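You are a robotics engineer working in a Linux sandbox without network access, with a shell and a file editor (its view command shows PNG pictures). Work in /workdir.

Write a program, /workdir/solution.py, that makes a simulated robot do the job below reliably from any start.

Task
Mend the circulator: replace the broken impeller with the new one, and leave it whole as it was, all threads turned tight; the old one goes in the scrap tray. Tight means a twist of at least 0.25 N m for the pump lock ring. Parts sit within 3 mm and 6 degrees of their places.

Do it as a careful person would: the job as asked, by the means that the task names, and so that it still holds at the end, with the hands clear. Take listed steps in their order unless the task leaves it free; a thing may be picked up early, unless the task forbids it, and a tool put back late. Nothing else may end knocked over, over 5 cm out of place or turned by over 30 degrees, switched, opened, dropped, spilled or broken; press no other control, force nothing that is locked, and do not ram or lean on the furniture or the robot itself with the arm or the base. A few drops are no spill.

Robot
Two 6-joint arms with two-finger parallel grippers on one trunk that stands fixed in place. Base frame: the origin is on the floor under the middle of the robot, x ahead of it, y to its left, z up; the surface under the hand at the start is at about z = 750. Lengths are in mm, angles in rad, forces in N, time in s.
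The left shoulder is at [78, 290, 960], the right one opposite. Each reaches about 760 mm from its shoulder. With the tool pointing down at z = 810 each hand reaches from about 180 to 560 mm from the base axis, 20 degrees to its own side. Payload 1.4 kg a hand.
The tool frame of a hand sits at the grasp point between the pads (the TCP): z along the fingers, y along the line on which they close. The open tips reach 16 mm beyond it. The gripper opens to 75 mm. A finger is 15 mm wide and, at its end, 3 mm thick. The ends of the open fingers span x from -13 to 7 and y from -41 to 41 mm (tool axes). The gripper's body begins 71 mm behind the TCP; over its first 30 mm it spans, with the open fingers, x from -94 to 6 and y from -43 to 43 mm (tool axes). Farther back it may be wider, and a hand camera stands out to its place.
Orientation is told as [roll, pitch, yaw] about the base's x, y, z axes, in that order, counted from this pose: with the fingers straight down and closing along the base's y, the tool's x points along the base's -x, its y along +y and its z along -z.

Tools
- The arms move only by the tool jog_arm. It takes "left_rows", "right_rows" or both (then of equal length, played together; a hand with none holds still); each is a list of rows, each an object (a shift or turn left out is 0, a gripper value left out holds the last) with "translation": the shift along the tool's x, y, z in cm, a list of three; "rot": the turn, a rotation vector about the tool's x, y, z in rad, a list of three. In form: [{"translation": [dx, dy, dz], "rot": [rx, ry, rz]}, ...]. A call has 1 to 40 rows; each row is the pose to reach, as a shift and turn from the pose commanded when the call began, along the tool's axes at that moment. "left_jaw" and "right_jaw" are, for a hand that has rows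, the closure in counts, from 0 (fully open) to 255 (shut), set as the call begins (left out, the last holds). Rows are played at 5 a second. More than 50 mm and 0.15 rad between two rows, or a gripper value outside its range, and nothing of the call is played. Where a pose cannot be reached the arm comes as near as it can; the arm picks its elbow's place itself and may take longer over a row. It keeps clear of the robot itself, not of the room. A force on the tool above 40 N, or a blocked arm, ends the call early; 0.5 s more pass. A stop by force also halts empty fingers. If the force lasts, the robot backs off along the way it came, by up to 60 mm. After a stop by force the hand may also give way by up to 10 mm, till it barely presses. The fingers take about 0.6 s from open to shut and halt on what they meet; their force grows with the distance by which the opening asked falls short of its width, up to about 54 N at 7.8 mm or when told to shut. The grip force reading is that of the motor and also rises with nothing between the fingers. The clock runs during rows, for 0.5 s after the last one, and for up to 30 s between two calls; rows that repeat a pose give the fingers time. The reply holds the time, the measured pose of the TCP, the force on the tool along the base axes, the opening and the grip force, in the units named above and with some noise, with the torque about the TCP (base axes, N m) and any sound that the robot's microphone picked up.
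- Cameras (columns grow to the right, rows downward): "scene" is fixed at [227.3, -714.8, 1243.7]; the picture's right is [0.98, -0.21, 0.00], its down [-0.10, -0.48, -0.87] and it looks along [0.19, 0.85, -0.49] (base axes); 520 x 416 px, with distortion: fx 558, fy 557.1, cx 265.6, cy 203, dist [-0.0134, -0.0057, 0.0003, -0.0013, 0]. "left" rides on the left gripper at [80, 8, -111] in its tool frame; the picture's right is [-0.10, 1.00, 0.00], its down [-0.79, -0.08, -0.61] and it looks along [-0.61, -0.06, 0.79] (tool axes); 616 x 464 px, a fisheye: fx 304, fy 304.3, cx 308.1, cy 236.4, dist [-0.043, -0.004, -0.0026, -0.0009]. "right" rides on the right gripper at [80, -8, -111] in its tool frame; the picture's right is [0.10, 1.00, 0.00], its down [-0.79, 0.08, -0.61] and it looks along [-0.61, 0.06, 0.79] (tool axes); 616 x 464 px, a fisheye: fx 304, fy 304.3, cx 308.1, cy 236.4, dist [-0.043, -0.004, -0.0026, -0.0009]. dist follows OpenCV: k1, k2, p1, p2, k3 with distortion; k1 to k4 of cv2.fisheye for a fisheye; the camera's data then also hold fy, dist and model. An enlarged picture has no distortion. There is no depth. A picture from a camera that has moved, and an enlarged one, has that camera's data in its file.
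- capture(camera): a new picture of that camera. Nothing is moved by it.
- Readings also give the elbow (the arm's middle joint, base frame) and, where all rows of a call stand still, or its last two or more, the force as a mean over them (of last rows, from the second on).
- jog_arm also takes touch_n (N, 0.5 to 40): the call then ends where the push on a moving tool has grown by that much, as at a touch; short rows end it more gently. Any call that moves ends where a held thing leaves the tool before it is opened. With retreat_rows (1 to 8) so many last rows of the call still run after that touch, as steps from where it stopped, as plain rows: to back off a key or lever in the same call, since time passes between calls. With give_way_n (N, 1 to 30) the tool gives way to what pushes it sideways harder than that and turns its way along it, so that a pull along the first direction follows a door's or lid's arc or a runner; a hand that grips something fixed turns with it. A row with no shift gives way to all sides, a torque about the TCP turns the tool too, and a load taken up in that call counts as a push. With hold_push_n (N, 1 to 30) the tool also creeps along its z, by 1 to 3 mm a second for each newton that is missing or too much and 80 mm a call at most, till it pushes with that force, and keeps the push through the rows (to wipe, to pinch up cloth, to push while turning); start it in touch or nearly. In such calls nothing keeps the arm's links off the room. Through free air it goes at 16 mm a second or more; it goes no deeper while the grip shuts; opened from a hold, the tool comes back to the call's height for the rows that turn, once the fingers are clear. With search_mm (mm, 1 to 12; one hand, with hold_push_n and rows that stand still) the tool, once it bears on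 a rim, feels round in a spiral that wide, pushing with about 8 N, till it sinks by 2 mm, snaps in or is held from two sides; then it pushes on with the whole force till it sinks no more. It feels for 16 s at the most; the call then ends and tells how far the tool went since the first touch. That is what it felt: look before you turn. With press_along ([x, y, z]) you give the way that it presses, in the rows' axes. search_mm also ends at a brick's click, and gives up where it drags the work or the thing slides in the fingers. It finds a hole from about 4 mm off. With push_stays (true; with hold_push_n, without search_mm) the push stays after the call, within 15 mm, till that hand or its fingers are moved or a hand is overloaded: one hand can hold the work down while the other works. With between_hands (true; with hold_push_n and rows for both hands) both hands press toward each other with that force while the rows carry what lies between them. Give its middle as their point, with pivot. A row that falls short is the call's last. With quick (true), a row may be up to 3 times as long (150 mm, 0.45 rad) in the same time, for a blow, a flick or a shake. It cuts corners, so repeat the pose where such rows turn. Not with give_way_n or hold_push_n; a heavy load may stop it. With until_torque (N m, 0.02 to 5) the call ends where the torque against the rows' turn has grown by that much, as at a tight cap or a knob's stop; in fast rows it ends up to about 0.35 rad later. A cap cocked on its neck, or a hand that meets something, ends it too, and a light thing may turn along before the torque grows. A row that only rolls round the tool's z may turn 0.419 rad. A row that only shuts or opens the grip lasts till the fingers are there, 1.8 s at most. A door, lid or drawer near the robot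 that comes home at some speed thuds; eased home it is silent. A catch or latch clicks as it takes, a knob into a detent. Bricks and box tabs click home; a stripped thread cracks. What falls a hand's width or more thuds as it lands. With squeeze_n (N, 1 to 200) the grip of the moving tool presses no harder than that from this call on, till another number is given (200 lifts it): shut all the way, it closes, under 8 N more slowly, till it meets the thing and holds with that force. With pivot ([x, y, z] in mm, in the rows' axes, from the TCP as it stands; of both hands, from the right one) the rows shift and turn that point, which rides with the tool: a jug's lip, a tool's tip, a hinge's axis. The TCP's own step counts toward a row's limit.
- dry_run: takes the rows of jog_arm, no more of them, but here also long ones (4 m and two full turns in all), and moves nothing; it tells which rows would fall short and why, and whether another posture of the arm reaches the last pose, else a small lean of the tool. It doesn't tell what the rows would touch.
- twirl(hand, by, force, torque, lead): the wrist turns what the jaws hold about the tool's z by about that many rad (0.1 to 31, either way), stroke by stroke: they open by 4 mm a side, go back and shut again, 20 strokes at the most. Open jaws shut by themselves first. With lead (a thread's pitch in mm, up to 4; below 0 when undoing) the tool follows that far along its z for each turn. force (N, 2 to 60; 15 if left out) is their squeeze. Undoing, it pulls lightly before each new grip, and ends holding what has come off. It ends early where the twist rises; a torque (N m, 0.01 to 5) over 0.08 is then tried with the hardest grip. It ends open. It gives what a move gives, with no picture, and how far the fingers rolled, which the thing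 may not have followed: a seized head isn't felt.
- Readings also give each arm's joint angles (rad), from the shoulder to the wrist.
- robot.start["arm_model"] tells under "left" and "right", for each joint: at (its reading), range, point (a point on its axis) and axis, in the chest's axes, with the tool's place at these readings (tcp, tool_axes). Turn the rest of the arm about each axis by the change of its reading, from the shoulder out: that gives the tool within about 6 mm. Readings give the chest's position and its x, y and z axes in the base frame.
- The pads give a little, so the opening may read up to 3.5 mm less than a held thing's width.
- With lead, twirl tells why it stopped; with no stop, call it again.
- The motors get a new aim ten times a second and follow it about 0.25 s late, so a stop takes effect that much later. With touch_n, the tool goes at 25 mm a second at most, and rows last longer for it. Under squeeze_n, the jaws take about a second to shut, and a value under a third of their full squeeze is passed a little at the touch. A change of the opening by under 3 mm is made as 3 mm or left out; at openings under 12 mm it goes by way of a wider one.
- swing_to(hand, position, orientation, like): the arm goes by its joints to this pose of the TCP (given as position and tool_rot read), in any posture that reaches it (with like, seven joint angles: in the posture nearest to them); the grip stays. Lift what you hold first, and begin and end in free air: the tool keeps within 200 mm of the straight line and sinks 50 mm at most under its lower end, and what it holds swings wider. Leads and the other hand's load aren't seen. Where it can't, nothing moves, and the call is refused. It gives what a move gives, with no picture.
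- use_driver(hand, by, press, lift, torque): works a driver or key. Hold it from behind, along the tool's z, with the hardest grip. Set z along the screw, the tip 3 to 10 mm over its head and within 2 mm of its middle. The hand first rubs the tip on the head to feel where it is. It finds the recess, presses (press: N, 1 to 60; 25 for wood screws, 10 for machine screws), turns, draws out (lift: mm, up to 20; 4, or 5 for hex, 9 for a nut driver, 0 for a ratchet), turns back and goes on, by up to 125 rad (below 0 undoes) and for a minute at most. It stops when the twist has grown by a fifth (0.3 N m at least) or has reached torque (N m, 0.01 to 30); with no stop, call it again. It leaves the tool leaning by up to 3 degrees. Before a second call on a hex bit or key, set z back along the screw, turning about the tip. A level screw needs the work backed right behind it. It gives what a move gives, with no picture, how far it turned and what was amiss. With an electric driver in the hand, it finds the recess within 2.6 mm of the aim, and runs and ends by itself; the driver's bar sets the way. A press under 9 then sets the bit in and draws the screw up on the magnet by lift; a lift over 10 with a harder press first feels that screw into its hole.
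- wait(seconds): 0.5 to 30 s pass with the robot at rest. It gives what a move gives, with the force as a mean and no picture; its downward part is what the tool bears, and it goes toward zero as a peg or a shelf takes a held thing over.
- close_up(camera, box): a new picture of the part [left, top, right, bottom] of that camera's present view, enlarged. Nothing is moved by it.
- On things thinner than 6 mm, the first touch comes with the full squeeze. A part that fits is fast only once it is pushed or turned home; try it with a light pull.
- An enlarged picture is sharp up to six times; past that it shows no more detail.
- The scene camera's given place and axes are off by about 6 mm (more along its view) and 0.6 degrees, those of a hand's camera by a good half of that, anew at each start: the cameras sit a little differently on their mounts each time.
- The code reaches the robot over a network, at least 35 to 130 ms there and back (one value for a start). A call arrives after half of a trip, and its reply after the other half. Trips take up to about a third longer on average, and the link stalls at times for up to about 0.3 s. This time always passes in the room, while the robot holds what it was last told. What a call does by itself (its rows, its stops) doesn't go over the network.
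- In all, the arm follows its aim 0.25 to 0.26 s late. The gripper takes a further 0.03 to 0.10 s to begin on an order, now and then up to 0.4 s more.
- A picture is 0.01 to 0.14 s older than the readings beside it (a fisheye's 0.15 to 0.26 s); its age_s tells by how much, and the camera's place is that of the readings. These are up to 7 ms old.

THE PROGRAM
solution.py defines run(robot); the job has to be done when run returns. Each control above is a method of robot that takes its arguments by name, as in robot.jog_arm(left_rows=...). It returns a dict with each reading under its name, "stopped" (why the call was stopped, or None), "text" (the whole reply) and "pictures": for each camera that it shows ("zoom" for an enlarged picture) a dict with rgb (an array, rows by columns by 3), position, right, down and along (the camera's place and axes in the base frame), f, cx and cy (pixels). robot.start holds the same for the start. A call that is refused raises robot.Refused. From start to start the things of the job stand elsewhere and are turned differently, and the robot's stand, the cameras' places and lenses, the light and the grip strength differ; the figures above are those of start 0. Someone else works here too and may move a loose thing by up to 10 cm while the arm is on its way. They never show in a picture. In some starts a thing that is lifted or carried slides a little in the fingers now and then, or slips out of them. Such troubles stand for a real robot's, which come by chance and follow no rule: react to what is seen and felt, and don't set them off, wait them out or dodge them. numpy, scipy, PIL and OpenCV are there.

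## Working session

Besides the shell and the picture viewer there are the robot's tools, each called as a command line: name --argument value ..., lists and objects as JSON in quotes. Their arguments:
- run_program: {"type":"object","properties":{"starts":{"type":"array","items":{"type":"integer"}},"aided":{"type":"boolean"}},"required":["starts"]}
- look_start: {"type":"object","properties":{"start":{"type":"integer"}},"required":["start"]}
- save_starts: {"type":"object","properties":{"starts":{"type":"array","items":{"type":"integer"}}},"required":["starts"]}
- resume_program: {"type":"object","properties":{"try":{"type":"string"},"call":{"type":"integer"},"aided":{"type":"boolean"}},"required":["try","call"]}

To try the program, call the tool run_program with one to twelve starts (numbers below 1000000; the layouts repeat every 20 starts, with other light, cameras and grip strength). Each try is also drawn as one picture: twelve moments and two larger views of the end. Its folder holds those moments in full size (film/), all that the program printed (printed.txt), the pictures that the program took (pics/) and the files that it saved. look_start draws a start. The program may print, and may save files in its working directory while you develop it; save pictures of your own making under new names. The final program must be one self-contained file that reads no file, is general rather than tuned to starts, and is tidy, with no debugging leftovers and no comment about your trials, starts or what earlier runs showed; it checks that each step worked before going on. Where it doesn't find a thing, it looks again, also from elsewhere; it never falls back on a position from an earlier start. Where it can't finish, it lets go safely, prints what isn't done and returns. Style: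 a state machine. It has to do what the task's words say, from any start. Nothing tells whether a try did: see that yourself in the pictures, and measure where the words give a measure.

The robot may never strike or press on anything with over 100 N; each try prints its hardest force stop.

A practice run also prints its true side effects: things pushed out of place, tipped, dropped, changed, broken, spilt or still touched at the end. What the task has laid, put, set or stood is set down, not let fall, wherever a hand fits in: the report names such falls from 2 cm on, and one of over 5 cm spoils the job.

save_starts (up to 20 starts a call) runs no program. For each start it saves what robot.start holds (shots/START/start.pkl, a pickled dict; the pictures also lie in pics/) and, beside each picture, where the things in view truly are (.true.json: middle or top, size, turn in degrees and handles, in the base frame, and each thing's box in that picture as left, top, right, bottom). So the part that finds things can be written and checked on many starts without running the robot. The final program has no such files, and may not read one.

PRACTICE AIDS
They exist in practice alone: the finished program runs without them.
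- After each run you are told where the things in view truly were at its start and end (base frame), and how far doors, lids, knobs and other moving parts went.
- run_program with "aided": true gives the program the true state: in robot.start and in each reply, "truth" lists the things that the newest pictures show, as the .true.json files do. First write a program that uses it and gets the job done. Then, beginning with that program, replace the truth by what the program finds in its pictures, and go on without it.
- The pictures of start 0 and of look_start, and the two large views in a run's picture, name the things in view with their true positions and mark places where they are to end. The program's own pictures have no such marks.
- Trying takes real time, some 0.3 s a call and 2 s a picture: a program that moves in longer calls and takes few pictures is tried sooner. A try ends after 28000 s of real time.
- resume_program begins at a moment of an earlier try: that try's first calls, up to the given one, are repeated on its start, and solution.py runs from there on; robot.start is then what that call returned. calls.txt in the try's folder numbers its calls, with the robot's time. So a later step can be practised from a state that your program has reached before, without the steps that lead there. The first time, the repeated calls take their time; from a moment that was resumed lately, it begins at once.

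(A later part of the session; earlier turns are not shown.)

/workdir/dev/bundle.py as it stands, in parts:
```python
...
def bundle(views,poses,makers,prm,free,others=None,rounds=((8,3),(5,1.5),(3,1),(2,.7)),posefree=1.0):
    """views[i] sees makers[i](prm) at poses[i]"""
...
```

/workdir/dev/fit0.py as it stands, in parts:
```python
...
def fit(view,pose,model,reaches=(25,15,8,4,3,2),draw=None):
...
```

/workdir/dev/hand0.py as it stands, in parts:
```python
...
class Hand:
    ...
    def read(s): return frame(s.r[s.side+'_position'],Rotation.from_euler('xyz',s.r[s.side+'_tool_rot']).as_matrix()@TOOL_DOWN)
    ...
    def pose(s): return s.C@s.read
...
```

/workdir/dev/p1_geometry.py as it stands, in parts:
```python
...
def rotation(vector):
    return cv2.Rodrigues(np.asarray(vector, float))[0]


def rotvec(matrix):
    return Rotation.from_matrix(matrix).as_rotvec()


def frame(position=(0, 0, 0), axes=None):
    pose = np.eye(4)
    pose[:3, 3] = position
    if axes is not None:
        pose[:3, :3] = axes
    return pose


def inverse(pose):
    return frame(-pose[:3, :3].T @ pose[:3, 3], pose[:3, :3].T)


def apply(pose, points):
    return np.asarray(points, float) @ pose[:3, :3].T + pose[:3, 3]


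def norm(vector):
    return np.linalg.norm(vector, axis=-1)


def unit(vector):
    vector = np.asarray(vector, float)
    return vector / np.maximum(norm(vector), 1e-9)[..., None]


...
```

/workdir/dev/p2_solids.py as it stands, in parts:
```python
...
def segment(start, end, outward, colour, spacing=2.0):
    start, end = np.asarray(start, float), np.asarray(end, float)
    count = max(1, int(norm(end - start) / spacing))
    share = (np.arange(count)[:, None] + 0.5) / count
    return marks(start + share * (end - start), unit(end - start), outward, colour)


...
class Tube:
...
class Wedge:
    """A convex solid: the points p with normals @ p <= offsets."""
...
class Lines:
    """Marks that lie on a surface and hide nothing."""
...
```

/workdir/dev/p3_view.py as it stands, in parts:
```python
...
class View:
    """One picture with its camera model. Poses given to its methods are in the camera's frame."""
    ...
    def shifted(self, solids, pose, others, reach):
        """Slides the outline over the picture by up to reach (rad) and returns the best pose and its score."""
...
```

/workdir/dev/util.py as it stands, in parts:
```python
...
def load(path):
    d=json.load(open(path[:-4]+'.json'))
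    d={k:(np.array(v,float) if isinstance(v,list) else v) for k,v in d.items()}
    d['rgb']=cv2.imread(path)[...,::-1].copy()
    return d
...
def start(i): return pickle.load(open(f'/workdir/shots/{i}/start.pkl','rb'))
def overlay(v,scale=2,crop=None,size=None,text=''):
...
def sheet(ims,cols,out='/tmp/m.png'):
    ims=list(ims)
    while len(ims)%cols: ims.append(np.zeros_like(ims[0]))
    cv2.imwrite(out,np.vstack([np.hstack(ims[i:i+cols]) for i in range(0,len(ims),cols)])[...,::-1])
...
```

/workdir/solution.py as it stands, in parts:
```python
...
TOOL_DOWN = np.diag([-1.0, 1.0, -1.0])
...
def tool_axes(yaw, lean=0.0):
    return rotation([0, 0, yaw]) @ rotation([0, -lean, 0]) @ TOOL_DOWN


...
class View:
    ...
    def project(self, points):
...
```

View /tmp/m.png

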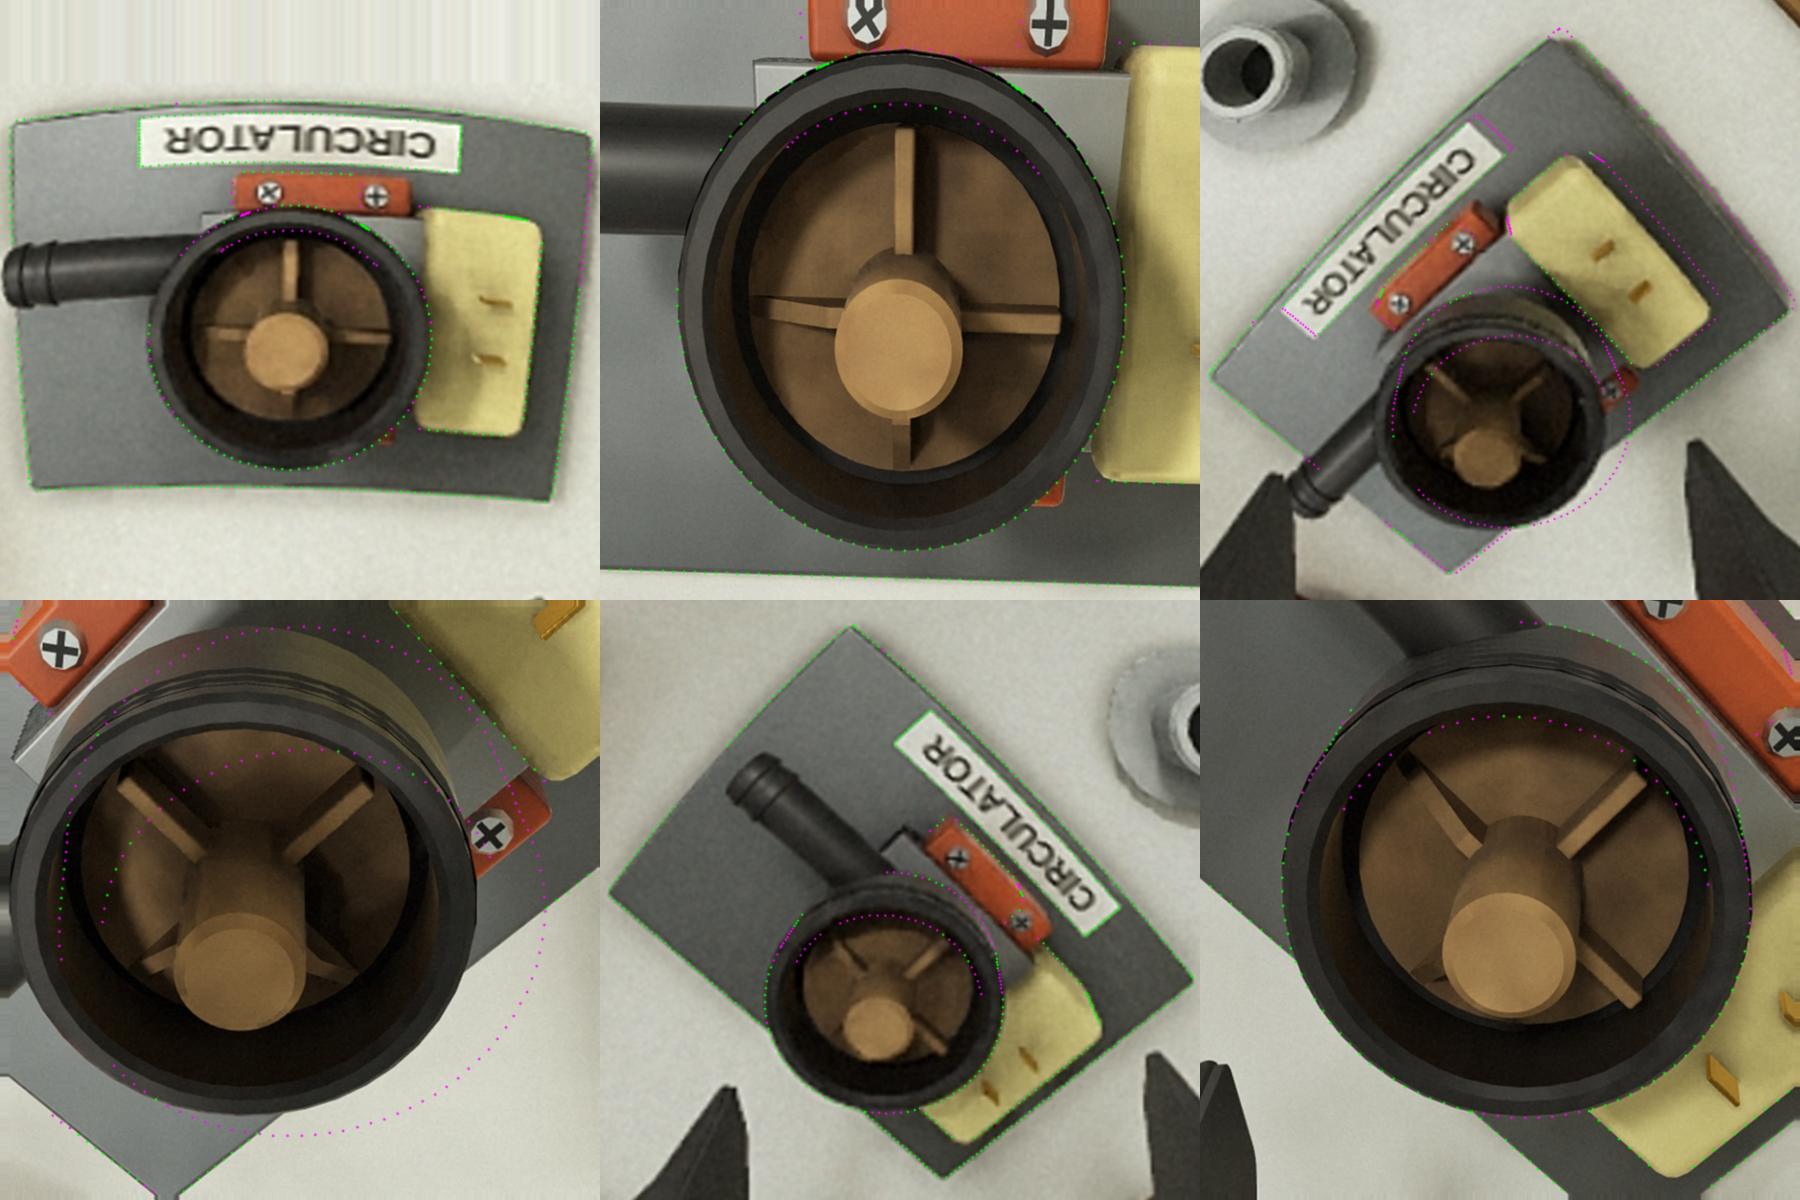

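```bash
cd /workdir; cat > /tmp/a.py <<'E'
import sys; sys.path.insert(0,'/workdir/dev')
from util import *
for f in ('p1_geometry','p2_solids','p3_view','bundle'): exec(open(f'dev/{f}.py').read())
P=pickle.load(open('/tmp/poses.pkl','rb'))
W=frame([373,4,750],rotation([0,0,np.radians(-97)]))
def label(x,y0,y1,z):
    return Lines(np.vstack([segment((-x,y,z),(x,y,z),(0,s,0),LIGHT) for y,s in ((y0,-1),(y1,1))]+[segment((s*x,y0,z),(s*x,y1,z),(s,0,0),LIGHT,1) for s in (-1,1)]))
prm=dict(lx=40.1,ly0=-51.4,ly1=-37.3,cx=16,cy0=24,cy1=34,cz=36,yx0=-55,yx1=-25,yy=27,yz=42.4,hr=26,hz0=60,hz1=78,sx=25,sy=25,sz=36,pz=8,ir=22.8,yb=4,cb=1.5,tz=78.5,tr=26.5,cx1=16)
def mk(p):
    return [Box((-75,-55,0),(75,55,p['pz']),DARK,1),label(p['lx'],p['ly0'],p['ly1'],p['pz']),Tube(0,p['hr'],p['hz0'],p['hz1'],DARK),Tube(0,17,36,60),
      Box((-p['sx'],-p['sy'],8),(p['sx'],p['sy'],p['sz'])),Box((-p['cx'],-p['cy1'],8),(p['cx1'],-p['cy0'],p['cz']),RED,p['cb']),Box((-p['cx'],p['cy0'],8),(p['cx1'],p['cy1'],p['cz']),RED,p['cb']),
      Box((p['yx0'],-p['yy'],8),(p['yx1'],p['yy'],p['yz']),YELLOW,p['yb']),Box((20,-20,60),(64,-4,76))]
views=[];poses=[]
for f,p in P.items():
    n=int(f[-12:-9])
    if n in (99,102,84,88,92,80): continue
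    v=View(load(f))
    if n==109: p,s=v.shifted(mk(prm),inverse(v.pose)@W,(),.12);F=v.fit(mk(prm),p);p=F.pose;print(s,F.share)
    views.append(v);poses.append(p)
    z=f[:-12]+'%03d_zoom.png'%(n+1)
    if n in(106,109,112,116,143,146): views.append(View(load(z)));poses.append(p)
free=[k for k in prm if k not in('sx','sy','sz','ir','tz','tr')]
bundle(views,poses,[mk]*len(views),prm,free,rounds=((10,5),(8,4),(8,3),(5,1.5),(3,1),(3,1),(2,.7),(2,.7)))
for v,p in zip(views,poses):
    C=W@inverse(v.pose@p);print(v.fisheye,apply(C,[373,4,860])-[373,4,860],np.degrees(rotvec(C[:3,:3])))
sheet([overlay(v,3 if v.fisheye else 1,10,600) for v in views[2:5]],3)
E
python3 /tmp/a.py
```

```text
0.5409254776792958 0.5428082191780822
lx=40.15(0.02) ly0=-51.38(0.02) ly1=-37.20(0.02) cx=15.98(0.05) cy0=24.00(0.73) cy1=33.90(0.04) cz=28.89(0.21) yx0=-54.88(0.04) yx1=-29.19(0.04) yy=26.91(0.03) yz=41.12(0.11) hr=26.16(0.01) hz0=52.75(0.13) hz1=73.61(0.10) pz=6.70(0.09) yb=3.87(0.13) cb=1.16(0.22) cx1=13.90(0.04) [0.9  0.91 0.83 0.75 0.95 0.82 0.89 0.76 0.86 0.87 0.86 0.86 0.88 0.83 0.9  0.88]
True [  7.85  -0.55 -12.01] [ 1.62 -2.02 -0.6 ]
False [  7.53  -0.74 -12.1 ] [ 1.66 -1.93 -0.59]
True [  6.22  -5.04 -10.5 ] [ 1.35 -2.07 -0.18]
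False [  6.31  -5.23 -10.2 ] [ 1.17 -1.96 -0.45]
True [  4.82   4.28 -10.61] [ 1.75 -2.06 -0.63]
False [  4.81   4.01 -10.97] [ 1.65 -2.05 -0.68]
True [  8.66   0.26 -10.19] [ 1.51 -2.16 -0.39]
False [  8.27  -0.49 -10.53] [ 2.43 -2.21  0.08]
True [ 7.71 -0.22 -9.85] [ 1.55 -2.18 -0.45]
True [ 8.15 -0.04 -9.98] [ 1.47 -2.14 -0.43]
True [  7.69  -0.31 -10.12] [ 1.45 -2.04 -0.43]
True [  8.54  -0.62 -10.34] [ 1.37 -2.18 -0.55]
True [  8.53  -0.15 -11.67] [ 1.59 -2.02 -0.58]
False [  8.28  -0.43 -11.69] [ 1.64 -1.93 -0.56]
True [  7.84  -0.35 -12.27] [ 1.66 -1.94 -0.64]
False [  7.52  -0.56 -12.02] [ 1.73 -1.87 -0.68]
```

View /tmp/m.png

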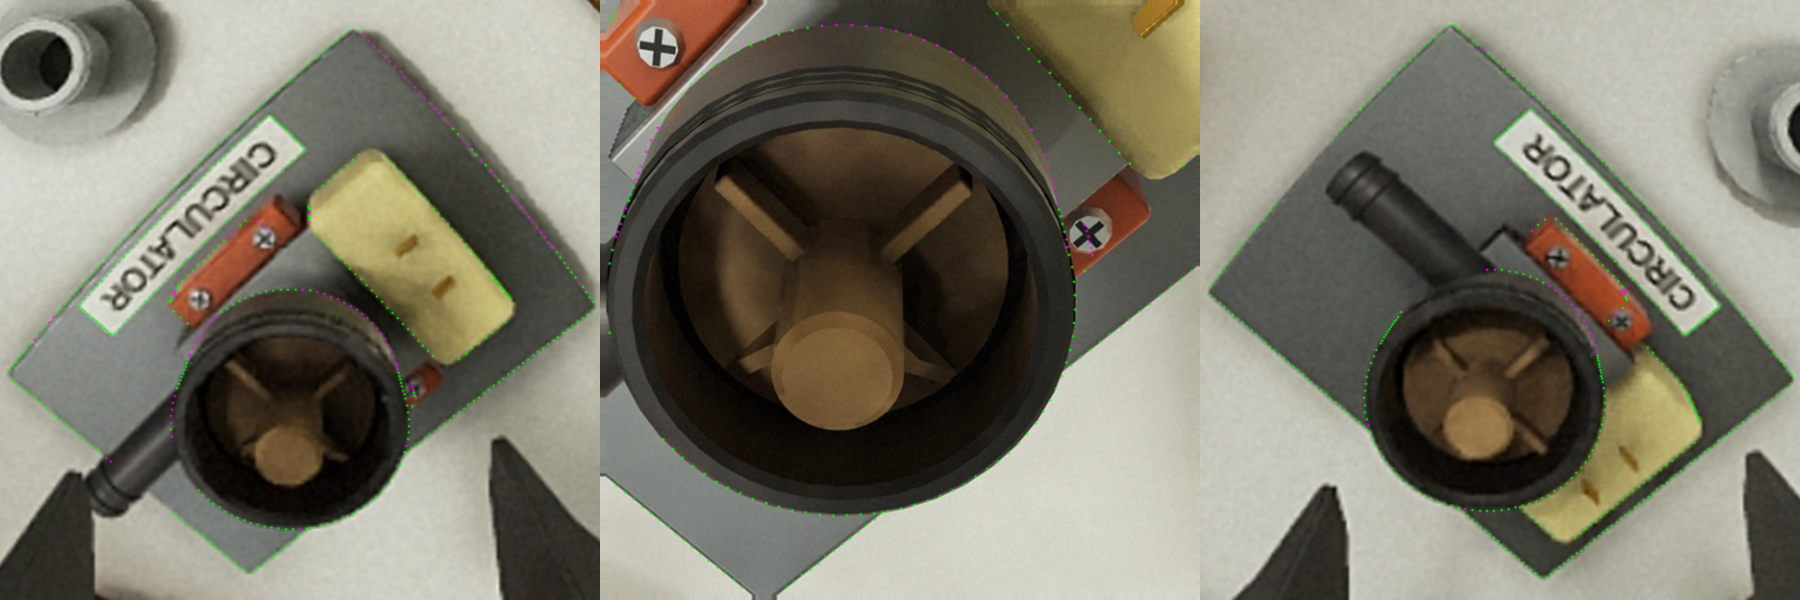

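```bash
cd /workdir; cat > /tmp/a.py <<'E'
import sys; sys.path.insert(0,'/workdir/dev')
from util import *
for f in ('p1_geometry','p2_solids','p3_view','bundle'): exec(open(f'dev/{f}.py').read())
def nominal(side):
    sg=1 if side=='left' else -1
    r=unit(np.array([-.0975*sg,.995,0]));a=unit(np.array([-.61,-.0595*sg,.79]));a=unit(a-(a@r)*r)
    return frame([80.3,7.6*sg,-110],np.stack([r,np.cross(a,r),a],1))
prm=dict(ax=5.,az=15.6,bx=-5.7,bz=15.7,cx=-18.8,cz=1.7,dy=2.4,ey=6.7,fy=23.6,dz=15.7,ez=-13.7)
def fing(p,gap):
    rows=[]
    for s in (1,-1):
        P=lambda x,y,z:(x,s*(gap/2+y),z)
        rows+=[segment(P(p['ax'],0,p['az']),P(p['bx'],0,p['bz']),(0,0,1),DARK,.7),
               segment(P(p['bx'],0,p['bz']),P(p['cx'],0,p['cz']),(-1,0,1),DARK,1),
               segment(P(5,.4,p['dz']),P(5,2,p['dz']),(0,0,1),DARK,.3),
               segment(P(6,p['dy'],14),P(6,p['ey'],p['ez']),(0,s,0),DARK,1.5),
               segment(P(6,p['ey'],p['ez']),P(6,p['fy'],-54.5),(0,s,0),DARK,3)]
    return [Lines(np.vstack(rows))]
views=[];poses=[];mk=[]
for f,g in (('005',75),('010',37),('017',75),('018',75)):
    v=View(load(f'runs/009_start0/pics/{f}_zoom.png'));views.append(v);poses.append(inverse(nominal('left'))@frame([0,-5.3,0]));mk.append(lambda p,g=g:fing(p,g))
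bundle(views,poses,mk,prm,['az','bz','cx','dy','ey','fy','dz'],posefree=1e7)
for p in poses: print((nominal('left')@p)[:3,3])
ims=[overlay(v,1,None,450) for v in views]
o=[]
for i in range(20):
    s=start(i)
    for side in ('left','right'):
        v=View(s['pictures'][side]);S=fing(prm,75)
        p,sc=v.shifted(S,inverse(nominal(side)),(),.08);F=v.fit(S,p,slack=(5,.004),reach=4)
        o.append(np.r_[(nominal(side)@F.pose)[:3,3],F.share,sc])
o=np.array(o);print(np.hstack([o[::2],o[1::2]]));print(o[::2].mean(0),o[1::2].mean(0),o.std(0))
sheet(ims,4)
E
python3 /tmp/a.py
```

```text
az=15.71(0.07) bz=15.87(0.07) cx=-18.58(0.10) dy=2.16(0.02) ey=7.19(0.02) fy=24.70(0.06) dz=15.54(0.05) [0.98 0.96 0.84 0.4 ]
[-0.  -5.3 -0. ]
[ 0.  -5.3  0. ]
[-0.  -5.3 -0. ]
[-0.  -5.3  0. ]
[[ 0.24 -5.67 -0.47  0.65  0.6   1.93 -0.25  0.46  0.75  0.59]
 [-2.04  0.35  0.86  0.63  0.6   7.95  1.14 -4.89  0.88  0.42]
 [ 1.3  -0.6  -3.16  0.82  0.68  1.76  1.07 -3.09  0.76  0.55]
 [-3.13 -0.35  1.03  0.95  0.87  0.68  3.03  4.49  0.79  0.57]
 [ 7.56  0.54 -3.31  0.94  0.54  0.27  1.46  6.46  0.89  0.68]
 [ 3.54 -0.54  0.98  0.87  0.71  4.89  2.06 -1.15  0.82  0.54]
 [-5.35  1.99  2.57  0.95  0.75  1.12  1.19  8.08  0.68  0.57]
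 [-4.3  -1.21  1.79  0.96  0.82 -3.51 -0.88  2.    0.61  0.55]
 [ 0.87  1.67  1.55  0.97  0.89  3.48  2.55 -2.69  0.46  0.46]
 [ 3.4   0.43 -0.9   0.89  0.7   5.24  0.07  2.15  0.41  0.38]
 [ 2.05 -1.48  3.78  0.94  0.9   3.49 -1.08 -0.21  0.79  0.61]
 [ 2.8  -0.67  1.28  0.85  0.71  0.81 -1.71 -3.52  0.89  0.56]
 [ 3.2  -3.88 -1.25  0.88  0.74  0.79  1.95 -3.9   0.92  0.76]
 [-2.18 -0.55  4.63  0.97  0.86 -3.11  0.65  3.18  0.72  0.54]
 [ 1.83 -3.74 -0.8   0.86  0.7   0.57  0.8  -2.14  0.85  0.64]
 [-1.7   1.93  2.48  0.98  0.91  2.07  1.11  0.35  0.91  0.79]
 [ 3.41 -2.12 -1.84  0.9   0.61 -3.04 -0.01  1.97  0.84  0.68]
 [-4.84 -3.36  5.68  0.8   0.57  4.54 -2.34 -3.33  0.78  0.58]
 [ 0.62  0.46  4.61  0.97  0.89  1.59 -0.59  4.28  0.89  0.76]
 [ 4.39  0.83 -3.51  0.87  0.56  1.71 -3.93 -2.78  0.89  0.58]]
[ 0.58 -0.8   0.8   0.88  0.73] [1.66 0.31 0.29 0.78 0.59] [3.13 1.94 3.17 0.13 0.13]
```

View /tmp/m.png

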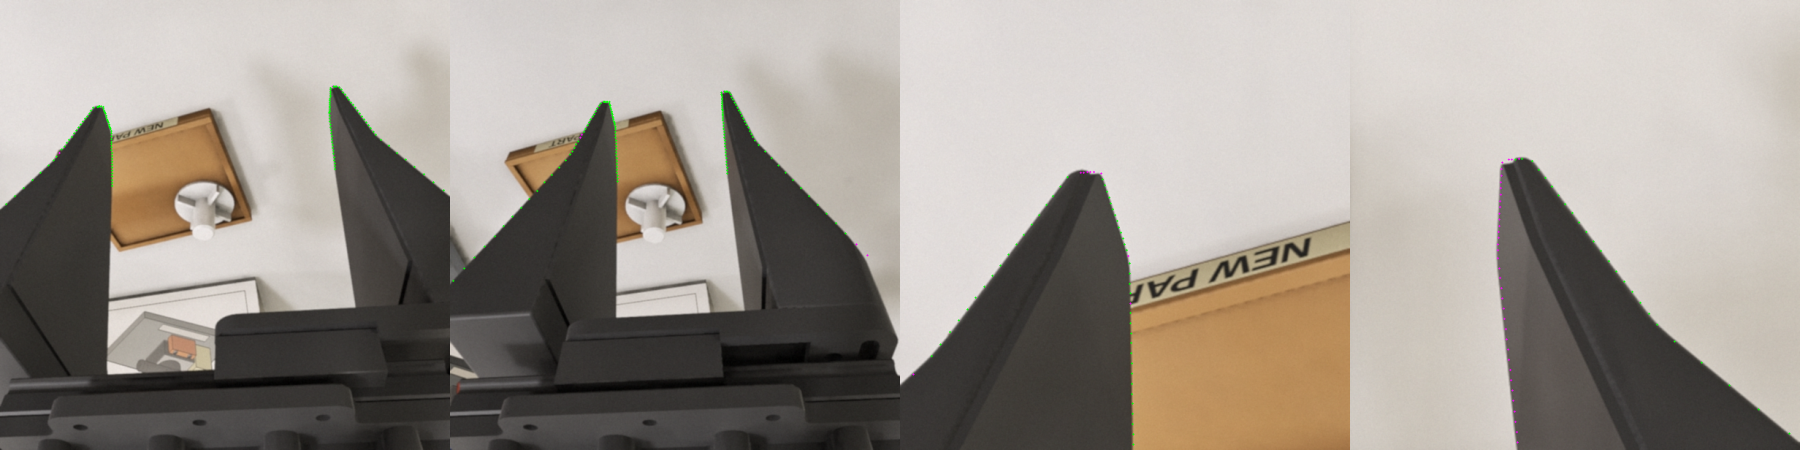

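```bash
cd /workdir; cat > dev/p4_models.py <<'E'
# ---------------------------------------------------------------- the things

TABLE = 750.0


def label_lines(half_width, near, far, height):
    long_sides = [segment((-half_width, y, height), (half_width, y, height), (0, side, 0), LIGHT)
                  for y, side in ((near, -1), (far, 1))]
    ends = [segment((side * half_width, near, height), (side * half_width, far, height), (side, 0, 0), LIGHT, 0.7)
            for side in (-1, 1)]
    return Lines(np.vstack(long_sides + ends))


def finger_lines(gap):
    """The outline of the fingers as the hand's camera sees it, in the tool's frame."""
    edges = [((5, 0, 15.7), (-5.7, 0, 15.85), (0, 0, 1), 0.7), ((-5.7, 0, 15.85), (-18.6, 0, 1.7), (-1, 0, 1), 1),
             ((5, 0.4, 15.55), (5, 2, 15.55), (0, 0, 1), 0.3), ((6, 2.16, 14), (6, 7.2, -13.7), (0, 1, 0), 1.5),
             ((6, 7.2, -13.7), (6, 24.7, -54.5), (0, 1, 0), 3)]
    inner = np.array([0, gap / 2, 0])
    return [Lines(np.vstack([segment((start + inner) * flip, (end + inner) * flip, outward * flip, DARK, spacing)
                             for start, end, outward, spacing in edges
                             for flip in (np.ones(3), np.array([1, -1, 1]))]))]


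def gripper_solids(gap):
    normals = np.array([(0, -1, 0), (1, 0, 0), (0, 0, 1), (-0.738, 0, 0.675), (0, 1, 0.32), (0, 0, -1)])
    offsets = np.array([0.6 - gap / 2, 8, 17, 16, gap / 2 + 8.6, 75])
    return [Wedge(normals, offsets), Wedge(normals * [1, -1, 1], offsets), Box((-100, -75, -250), (12, 75, -55))]


MOTOR = [Box((-75, -55, 0), (75, 55, 12), DARK, 1), label_lines(40.15, -51.4, -37.2, 12),
         Box((-25, -25, 12), (23, 25, 36)), Box((-16, -33.9, 12), (14, -24, 34), RED, 1.2),
         Box((-16, 24, 12), (14, 33.9, 34), RED, 1.2), Box((-54.9, -26.9, 12), (-29.2, 26.9, 46.4), YELLOW, 3.9),
         Tube(0, 17, 36, 58), Box((20, -20, 56), (66, -2, 74))]
HOUSING = [Tube(0, 26.1, 58, 79, DARK)]
RING_ON = [Tube(0, 26.1, 58, 72), Tube(20,29.8,70.3,86.5,BLUE), Tube(0,14,80,108)]

E
cat > dev/hand1.py <<'E'
np.set_printoptions(precision=2,suppress=True,linewidth=200)
class Hand:
    def __init__(s,robot,side):
        s.robot=robot;s.side=side;s.r=robot.start;s.C=np.eye(4)
        s.mount=inverse(s.read)@View(robot.start['pictures'][side]).pose
    @property
    def read(s): return frame(s.r[s.side+'_position'],Rotation.from_euler('xyz',s.r[s.side+'_tool_rot']).as_matrix()@TOOL_DOWN)
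    @property
    def pose(s): return s.C@s.read
    @property
    def gap(s): return s.r[s.side+'_finger_gap']
    def show(s,tag=''):
        r=s.r;k=s.side+'_'
        extra=[l[:100] for l in r['text'].split('\n') if not l.startswith(('left_','right_','chest','t:')) and 'joints allow' not in l]
        print(tag,'p',s.pose[:3,3],'rot',np.degrees(Rotation.from_matrix(s.pose[:3,:3]@TOOL_DOWN).as_euler('xyz')).round(1),'F',r[k+'wrist_force'],'T',r[k+'torque'],'gap',r[k+'finger_gap'],extra)
    def rel(s,D,jaw=None,step=20,astep=.12,hold=2,**kw):
        t=D[:3,3];rv=rotvec(D[:3,:3])
        n=int(max(1,np.ceil(np.linalg.norm(t)/step),np.ceil(np.linalg.norm(rv)/astep)))
        rows=[{'translation':list(t/10*(i+1)/n),'rot':list(rv*(i+1)/n)} for i in range(n)]
        rows+=[rows[-1]]*hold
        a={s.side+'_rows':rows}
        if jaw is not None: a[s.side+'_jaw']=jaw
        s.r=s.robot.jog_arm(**a,**kw)
    def goto(s,T,it=1,**kw):
        for i in range(it): s.rel(inverse(s.pose)@T,**kw)
    def shift(s,d,**kw): s.rel(frame(s.pose[:3,:3].T@np.array(d,float)),**kw)
    def grip(s,jaw,**kw): s.rel(np.eye(4),jaw=jaw,hold=3,**kw)
    def calibrate(s):
        v=View(s.robot.close_up(camera=s.side,box=[180,150,430,400])['pictures']['zoom']);S=finger_lines(s.gap)
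        p,sc=v.shifted(S,inverse(s.mount),(),.08);F=v.fit(S,p,slack=(5,.002),reach=6)
        print('calib',(s.mount@F.pose)[:3,3],F.share);s.mount=inverse(F.pose)
    def look(s,W,S,tag=''):
        s.cap=s.robot.capture(camera=s.side);v=s.v=View(s.cap['pictures'][s.side])
        O=[(gripper_solids(s.gap),inverse(s.mount))]
        p,sc=v.shifted(S,inverse(s.pose@s.mount)@W,O,.12);F=v.fit(S,p,O);s.F=F
        if F.share>.6: s.C=W@inverse(s.read@s.mount@F.pose)
        print('  look',tag,round(sc,2),round(F.share,2),F.count,'err pos',(s.pose[:3,3]-s.read[:3,3]).round(1),'rot',np.degrees(rotvec(s.C[:3,:3])).round(1),'q',s.r[s.side+'_joint angles'])
        s.robot_log.append((s.side,tag,s.cap['pictures'][s.side],F.pose,s.mount,s.gap,s.cap.get('truth')))
    robot_log=[]
    def zoom(s,P,radius,tag=''):
        c=apply(inverse(s.pose@s.mount),P);u=s.v.project(c);h=304*radius/norm(c)
        z=s.robot.close_up(camera=s.side,box=[int(max(0,u[0]-h)),int(max(0,u[1]-h)),int(min(616,u[0]+h)),int(min(464,u[1]+h))])
        s.robot_log.append((s.side,tag+'z',z['pictures']['zoom'],s.F.pose,s.mount,s.gap,z.get('truth')))
def truth(r,name):
    for t in r.get('truth',[]):
        if t['name']==name: return t
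def tshow(r):
    print('   truth',[(t['name'][-8:],t['centre'],t['yaw'],t['tilt']) for t in r.get('truth',[]) if t['name'].startswith(('pump','new','broken'))])
E
cat > dev/e4.py <<'E'
import pickle
def run(robot):
    L=Hand(robot,'left');Rr=Hand(robot,'right')
    t=truth(robot.start,'circulator motor');c=np.array(t['centre'])
    W=frame([c[0],c[1],750],rotation([0,0,np.radians(t['yaw'])]))
    Rr.goto(frame([230,-330,1000],tool_axes(0)))
    L.goto(frame([280,250,900],tool_axes(0)));L.calibrate()
    az=np.arctan2(c[1]-300,c[0]-60)
    for lean,qs in ((0,(.5,1,1.5,1.9)),(.2,(1.9,1.4,.9,.4,-.1,-.6,-1.1)),(.4,(-.6,0,.6,1.2))):
        for q in qs:
            L.goto(frame([c[0],c[1],885],tool_axes(az+q,lean)));L.look(W,MOTOR+RING_ON,f'{lean} {q}')
            if q in (1,.4,-.6,1.2,1.9): L.zoom([c[0],c[1],795],85)
    pickle.dump(Hand.robot_log,open('log.pkl','wb'))
E
cat dev/p[1-4]_*.py dev/hand1.py dev/e4.py > solution.py
```

```text
(no output)
```

run_program --starts '[6,15]' --aided true

```text
start 6: the program ran to its end; ended at 44 s after 40 calls; force stops 0; side effects: none; picture: runs/010_start6/film.png
truly, at the start (base frame, mm): circulator motor middle [424.0, -1.0, 792.0], turned -97.0 degrees; new impeller middle [373.0, 179.0, 772.0], turned -132.0 degrees; pump cover middle [424.0, -1.0, 841.0], turned -97.0 degrees; pump lock ring middle [424.0, -1.0, 828.0], turned -97.0 degrees; scrap top [315.0, -186.0, 754.0], turned -82.0 degrees; scrap tray middle [315.0, -186.0, 764.0], turned -82.0 degrees; impeller board middle [362.0, 160.0, 755.0], turned -97.0 degrees; circulator leaflet middle [626.0, 55.0, 883.0], turned -89.0 degrees
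truly, at the end (base frame, mm): circulator motor middle [424.0, -1.0, 792.0], turned -97.0 degrees; new impeller middle [373.0, 179.0, 772.0], turned -132.0 degrees; pump cover middle [424.0, -1.0, 841.0], turned -97.0 degrees; pump lock ring middle [424.0, -1.0, 828.0], turned -97.0 degrees; scrap top [315.0, -186.0, 754.0], turned -82.0 degrees; circulator leaflet middle [626.0, 55.0, 883.0], turned -89.0 degrees; impeller board middle [362.0, 160.0, 755.0], turned -97.0 degrees; scrap tray middle [315.0, -186.0, 764.0], turned -82.0 degrees
calib [-6.05  1.81  3.77] 0.9923076923076923
  look 0 0.5 0.7 0.89 507 err pos [  5.6 -15.7  17.3] rot [-3.1 -7.2 -1.4] q [0.646, 1.157, 0.0, 0.459, 1.536, 1.566, 0.457]
  look 0 1 0.58 0.88 494 err pos [-6.5 -5.8 -1.1] rot [-0.5 -3.9 -1.5] q [0.646, 1.155, 0.0, 0.468, 1.531, 1.566, 0.457]
  look 0 1.5 0.85 0.87 498 err pos [-6.3 -8.7  0.8] rot [-0.4 -3.9 -1.8] q [0.572, 0.988, 0.0, 0.721, 1.477, 1.541, 1.401]
  look 0 1.9 0.86 0.9 494 err pos [-5.7 -9.4  2. ] rot [-0.5 -3.8 -1.8] q [0.567, 0.859, 0.0, 0.991, 1.351, 1.538, 1.803]
  look 0.2 1.9 0.85 0.91 459 err pos [ -4.4 -10.1   1.8] rot [-0.8 -3.6 -1.5] q [0.634, 0.937, 0.0, 0.81, 1.504, 1.726, 1.885]
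  look 0.2 1.4 0.87 0.85 426 err pos [-5.3 -9.3  2.1] rot [-0.7 -3.6 -1.6] q [0.637, 0.934, 0.0, 0.846, 1.389, 1.74, 1.372]
  look 0.2 0.9 0.86 0.85 453 err pos [-5.6 -8.5  2.4] rot [-0.4 -3.8 -1.4] q [0.642, 0.922, 0.0, 0.86, 1.292, 1.702, 0.873]
  look 0.2 0.4 0.84 0.89 511 err pos [-5.  -7.7  2.4] rot [-0.5 -4.  -1.2] q [0.648, 0.913, 0.0, 0.871, 1.229, 1.607, 0.374]
  look 0.2 -0.1 0.76 0.81 466 err pos [-4.3 -7.1  2.2] rot [-0.6 -4.2 -1. ] q [0.661, 0.909, 0.0, 0.873, 1.216, 1.515, -0.096]
  look 0.2 -0.6 0.69 0.79 472 err pos [-3.1 -7.6  1. ] rot [-0.8 -4.3 -1.1] q [0.672, 0.916, 0.0, 0.876, 1.243, 1.419, -0.588]
  look 0.2 -1.1 0.63 0.61 350 err pos [-2.3 -7.5  1.3] rot [-1.  -4.2 -1.3] q [0.677, 0.935, 0.0, 0.827, 1.358, 1.358, -1.084]
  look 0.4 -0.6 0.71 0.81 438 err pos [-4.6 -8.3  3. ] rot [-0.6 -4.4 -1.1] q [0.641, 0.717, 0.0, 1.227, 0.937, 1.306, -0.592]
  look 0.4 0 0.77 0.84 461 err pos [-4.8 -6.7  4.9] rot [-0.6 -4.  -1. ] q [0.653, 0.675, 0.0, 1.312, 0.824, 1.527, 0.003]
  look 0.4 0.6 0.84 0.86 474 err pos [-6.1 -8.2  5.2] rot [-0.6 -3.8 -1.1] q [0.688, 0.707, 0.0, 1.239, 0.922, 1.761, 0.585]
  look 0.4 1.2 0.88 0.82 395 err pos [-6.1 -9.9  4.2] rot [-0.7 -3.5 -1.3] q [0.705, 0.824, 0.0, 1.044, 1.189, 1.908, 1.211]

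start 15: the program ran to its end; ended at 42 s after 40 calls; force stops 0; side effects: none; picture: runs/010_start15/film.png
truly, at the start (base frame, mm): circulator motor middle [333.0, -15.0, 792.0], turned -93.0 degrees; new impeller middle [453.0, 146.0, 772.0], turned -35.0 degrees; pump cover middle [333.0, -15.0, 841.0], turned -93.0 degrees; pump lock ring middle [333.0, -15.0, 828.0], turned -93.0 degrees; scrap top [369.0, -198.0, 754.0], turned -92.0 degrees; scrap tray middle [369.0, -198.0, 764.0], turned -92.0 degrees; impeller board middle [430.0, 166.0, 755.0], turned -84.0 degrees; circulator leaflet middle [675.0, 13.0, 883.0], turned -95.0 degrees
truly, at the end (base frame, mm): circulator motor middle [333.0, -15.0, 792.0], turned -93.0 degrees; new impeller middle [453.0, 146.0, 772.0], turned -35.0 degrees; pump cover middle [333.0, -15.0, 841.0], turned -93.0 degrees; pump lock ring middle [333.0, -15.0, 828.0], turned -93.0 degrees; scrap top [369.0, -198.0, 754.0], turned -92.0 degrees; scrap tray middle [369.0, -198.0, 764.0], turned -92.0 degrees; impeller board middle [430.0, 166.0, 755.0], turned -84.0 degrees; circulator leaflet middle [675.0, 13.0, 883.0], turned -95.0 degrees
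calib [-1.96  2.24  2.56] 0.9689922480620154
  look 0 0.5 0.69 0.94 557 err pos [ 5.4 13.8 -0.8] rot [4.7 0.8 0.1] q [0.808, 0.763, 0.0, 1.141, 1.227, 1.569, 0.449]
  look 0 1 0.84 0.89 501 err pos [ 3.1 12.6 -3.3] rot [ 4.8  1.1 -0.3] q [0.791, 0.681, 0.0, 1.297, 1.112, 1.531, 0.934]
  look 0 1.5 0.87 0.95 542 err pos [ 2.8 11.5 -5.1] rot [ 4.9  1.4 -0.1] q [0.761, 0.578, 0.0, 1.456, 1.033, 1.522, 1.407]
  look 0 1.9 0.83 0.93 517 err pos [ 3.5 11.4 -6.6] rot [4.9 1.3 0. ] q [0.759, 0.51, 0.0, 1.552, 1.004, 1.525, 1.805]
  look 0.2 1.9 0.88 0.94 471 err pos [ 5.2 12.7 -4.5] rot [4.7 0.9 0.1] q [0.84, 0.532, 0.0, 1.473, 1.108, 1.717, 1.897]
  look 0.2 1.4 0.86 0.81 442 err pos [ 4.5 13.5 -4.1] rot [4.7 1.1 0.2] q [0.845, 0.552, 0.0, 1.463, 1.021, 1.728, 1.388]
  look 0.2 0.9 0.84 0.86 476 err pos [ 4.2 14.5 -4.8] rot [4.8 1.  0.3] q [0.85, 0.552, 0.0, 1.478, 0.918, 1.686, 0.888]
  look 0.2 0.4 0.84 0.89 520 err pos [ 4.5 15.4 -4.9] rot [4.8 1.  0.4] q [0.86, 0.541, 0.0, 1.485, 0.857, 1.607, 0.401]
  look 0.2 -0.1 0.73 0.83 484 err pos [ 5.3 16.1 -5.4] rot [4.8 0.9 0.5] q [0.874, 0.539, 0.0, 1.477, 0.85, 1.515, -0.075]
  look 0.2 -0.6 0.66 0.7 433 err pos [ 6.4 16.5 -5.1] rot [4.8 0.9 0.4] q [0.888, 0.541, 0.0, 1.477, 0.878, 1.426, -0.564]
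  look 0.2 -1.1 0.59 0.64 336 err pos [ 7.7 17.1 -4.6] rot [ 4.6  1.1 -0. ] q [0.897, 0.548, 0.0, 1.468, 0.949, 1.353, -1.049]
  look 0.4 -0.6 0.55 0.79 427 err pos [ 4.8 14.9 -8.8] rot [4.7 1.2 0.5] q [0.853, 0.41, 0.0, 1.719, 0.613, 1.311, -0.564]
  look 0.4 0 0.77 0.87 476 err pos [ 5.2 15.7 -8.7] rot [4.6 1.2 0.6] q [0.867, 0.365, 0.0, 1.768, 0.538, 1.532, 0.023]
  look 0.4 0.6 0.85 0.89 477 err pos [ 5.2 15.5 -7.5] rot [4.6 0.9 0.5] q [0.915, 0.386, 0.0, 1.707, 0.634, 1.782, 0.62]
  look 0.4 1.2 0.84 0.88 447 err pos [ 5.1 14.3 -4.5] rot [4.6 0.7 0.2] q [0.93, 0.499, 0.0, 1.538, 0.909, 1.911, 1.248]
```

```bash
cd /workdir; ls runs
```

```text
002_start0
003_start0
004_start4
005_start4
006_start4
007_start4
008_start4
009_start0
010_start15
010_start6
```

```bash
cd /workdir; cat > /tmp/a.py <<'E'
import sys; sys.path.insert(0,'/workdir/dev')
from util import *
for f in ('p1_geometry','p2_solids','p3_view','p4_models','bundle'): exec(open(f'dev/{f}.py').read())
prm=dict(lx=40.15,ly0=-51.4,ly1=-37.2,cx=16,cx1=14,cy0=24,cy1=33.9,cz=34,yx0=-54.9,yx1=-29.2,yy=26.9,yz=46.4,hr=26.1,hz0=58,hz1=79,pz=12,yb=3.9,cb=1.2,
 rr=29.8,rz0=70.3,rz1=86.5,ri=20,rl=82,so=13.6,si=10,sz=108,fr=25.8,fz=82,sb=14.2,sbz=104,st=13,p0=0,pb=1,
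 ir=19.5,iz=66,is_=7,it=92)
def motor(p):
    return [Box((-75,-55,p['p0']),(75,55,p['pz']),DARK,p['pb']),label_lines(p['lx'],p['ly0'],p['ly1'],p['pz']),Tube(0,17,36,58),
      Box((-25,-25,12),(23,25,36)),Box((-p['cx'],-p['cy1'],p['pz']),(p['cx1'],-p['cy0'],p['cz']),RED,p['cb']),Box((-p['cx'],p['cy0'],p['pz']),(p['cx1'],p['cy1'],p['cz']),RED,p['cb']),
      Box((p['yx0'],-p['yy'],p['pz']),(p['yx1'],p['yy'],p['yz']),YELLOW,p['yb']),Box((20,-20,56),(66,-2,74))]
def cover(p): return [Tube(0,p['fr'],80,p['fz'],LIGHT),Tube(p['si'],p['so'],82,p['sbz']),Tube(p['si'],p['st'],p['sbz'],p['sz'],LIGHT,True)]
def whole(p): return motor(p)+[Tube(0,26.1,58,72),Tube(27,p['rr'],p['rz0'],p['rl'],BLUE),Tube(p['ri'],p['rr'],p['rl'],p['rz1'],BLUE),Tube(0,26,80,82)]+cover(p)[1:]
def covered(p): return motor(p)+[Tube(0,p['hr'],p['hz0'],p['hz1'],DARK)]+cover(p)
def opened(p): return motor(p)+[Tube(0,p['hr'],p['hz0'],p['hz1'],DARK)]
views=[];poses=[];mk=[];oth=[]
for d in ('010_start6','010_start15'):
    for side,tag,pic,pose,mount,gap,tr in pickle.load(open(f'runs/{d}/log.pkl','rb'))[1:]:
        views.append(View(pic));poses.append(pose);mk.append(whole);oth.append([(gripper_solids(gap),inverse(mount))])
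P=pickle.load(open('/tmp/poses.pkl','rb'))
n0=len(views)
for f,p in P.items():
    n=int(f[-12:-9])
    if n in (99,102,92,109,135): continue
    p=p@frame([0,0,-4])
    m=covered if n<90 else opened
    views.append(View(load(f)));poses.append(p);mk.append(m);oth.append(())
    if n in(80,84,106,112,143): views.append(View(load(f[:-12]+'%03d_zoom.png'%(n+1))));poses.append(p);mk.append(m);oth.append(())
free='lx ly0 ly1 cx cx1 cy1 cz yx0 yx1 yy yz hr hz0 hz1 pz yb cb rr rz0 ri si sz fr fz st p0'.split()
bundle(views,poses,mk,prm,free,oth,rounds=((5,2),(4,1.5),(3,1),(3,1),(2,.7),(2,.7)))
pickle.dump(prm,open('/tmp/prm.pkl','wb'))
z=[i for i,v in enumerate(views) if not v.fisheye]
sheet([overlay(views[i],1,None,616) for i in (z[0],z[4],z[12],z[-4],z[-2],z[-1])],3)
E
time python3 /tmp/a.py
```

```text
lx=40.22(0.01) ly0=-51.68(0.01) ly1=-37.43(0.01) cx=15.76(0.03) cx1=14.13(0.02) cy1=34.13(0.02) cz=34.47(0.08) yx0=-55.27(0.02) yx1=-29.42(0.02) yy=27.06(0.02) yz=46.49(0.04) hr=26.41(0.01) hz0=58.40(0.09) hz1=78.85(0.07) pz=12.91(0.03) yb=3.98(0.07) cb=1.69(0.08) rr=29.92(0.01) rz0=69.89(0.03) ri=20.02(0.01) si=9.96(0.01) sz=108.15(0.01) fr=25.93(0.02) fz=83.43(0.09) st=13.66(0.01) p0=3.37(0.06) [0.75 0.79 0.75 0.76 0.84 0.73 0.81 0.73 0.74 0.77 0.81 0.71 0.67 0.72 0.58 0.68 0.73 0.73 0.75 0.69 0.78 0.81 0.85 0.81 0.81 0.88 0.79 0.83 0.77 0.79 0.8  0.83 0.72 0.64 0.77 0.58 0.69 0.74 0.73
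 0.77 0.72 0.78 0.77 0.76 0.76 0.7  0.72 0.9  0.9  0.95 0.8  0.89 0.87 0.88 0.86 0.87 0.82 0.88]
real	1m54.529s
user	1m54.028s
sys	0m0.543s
```

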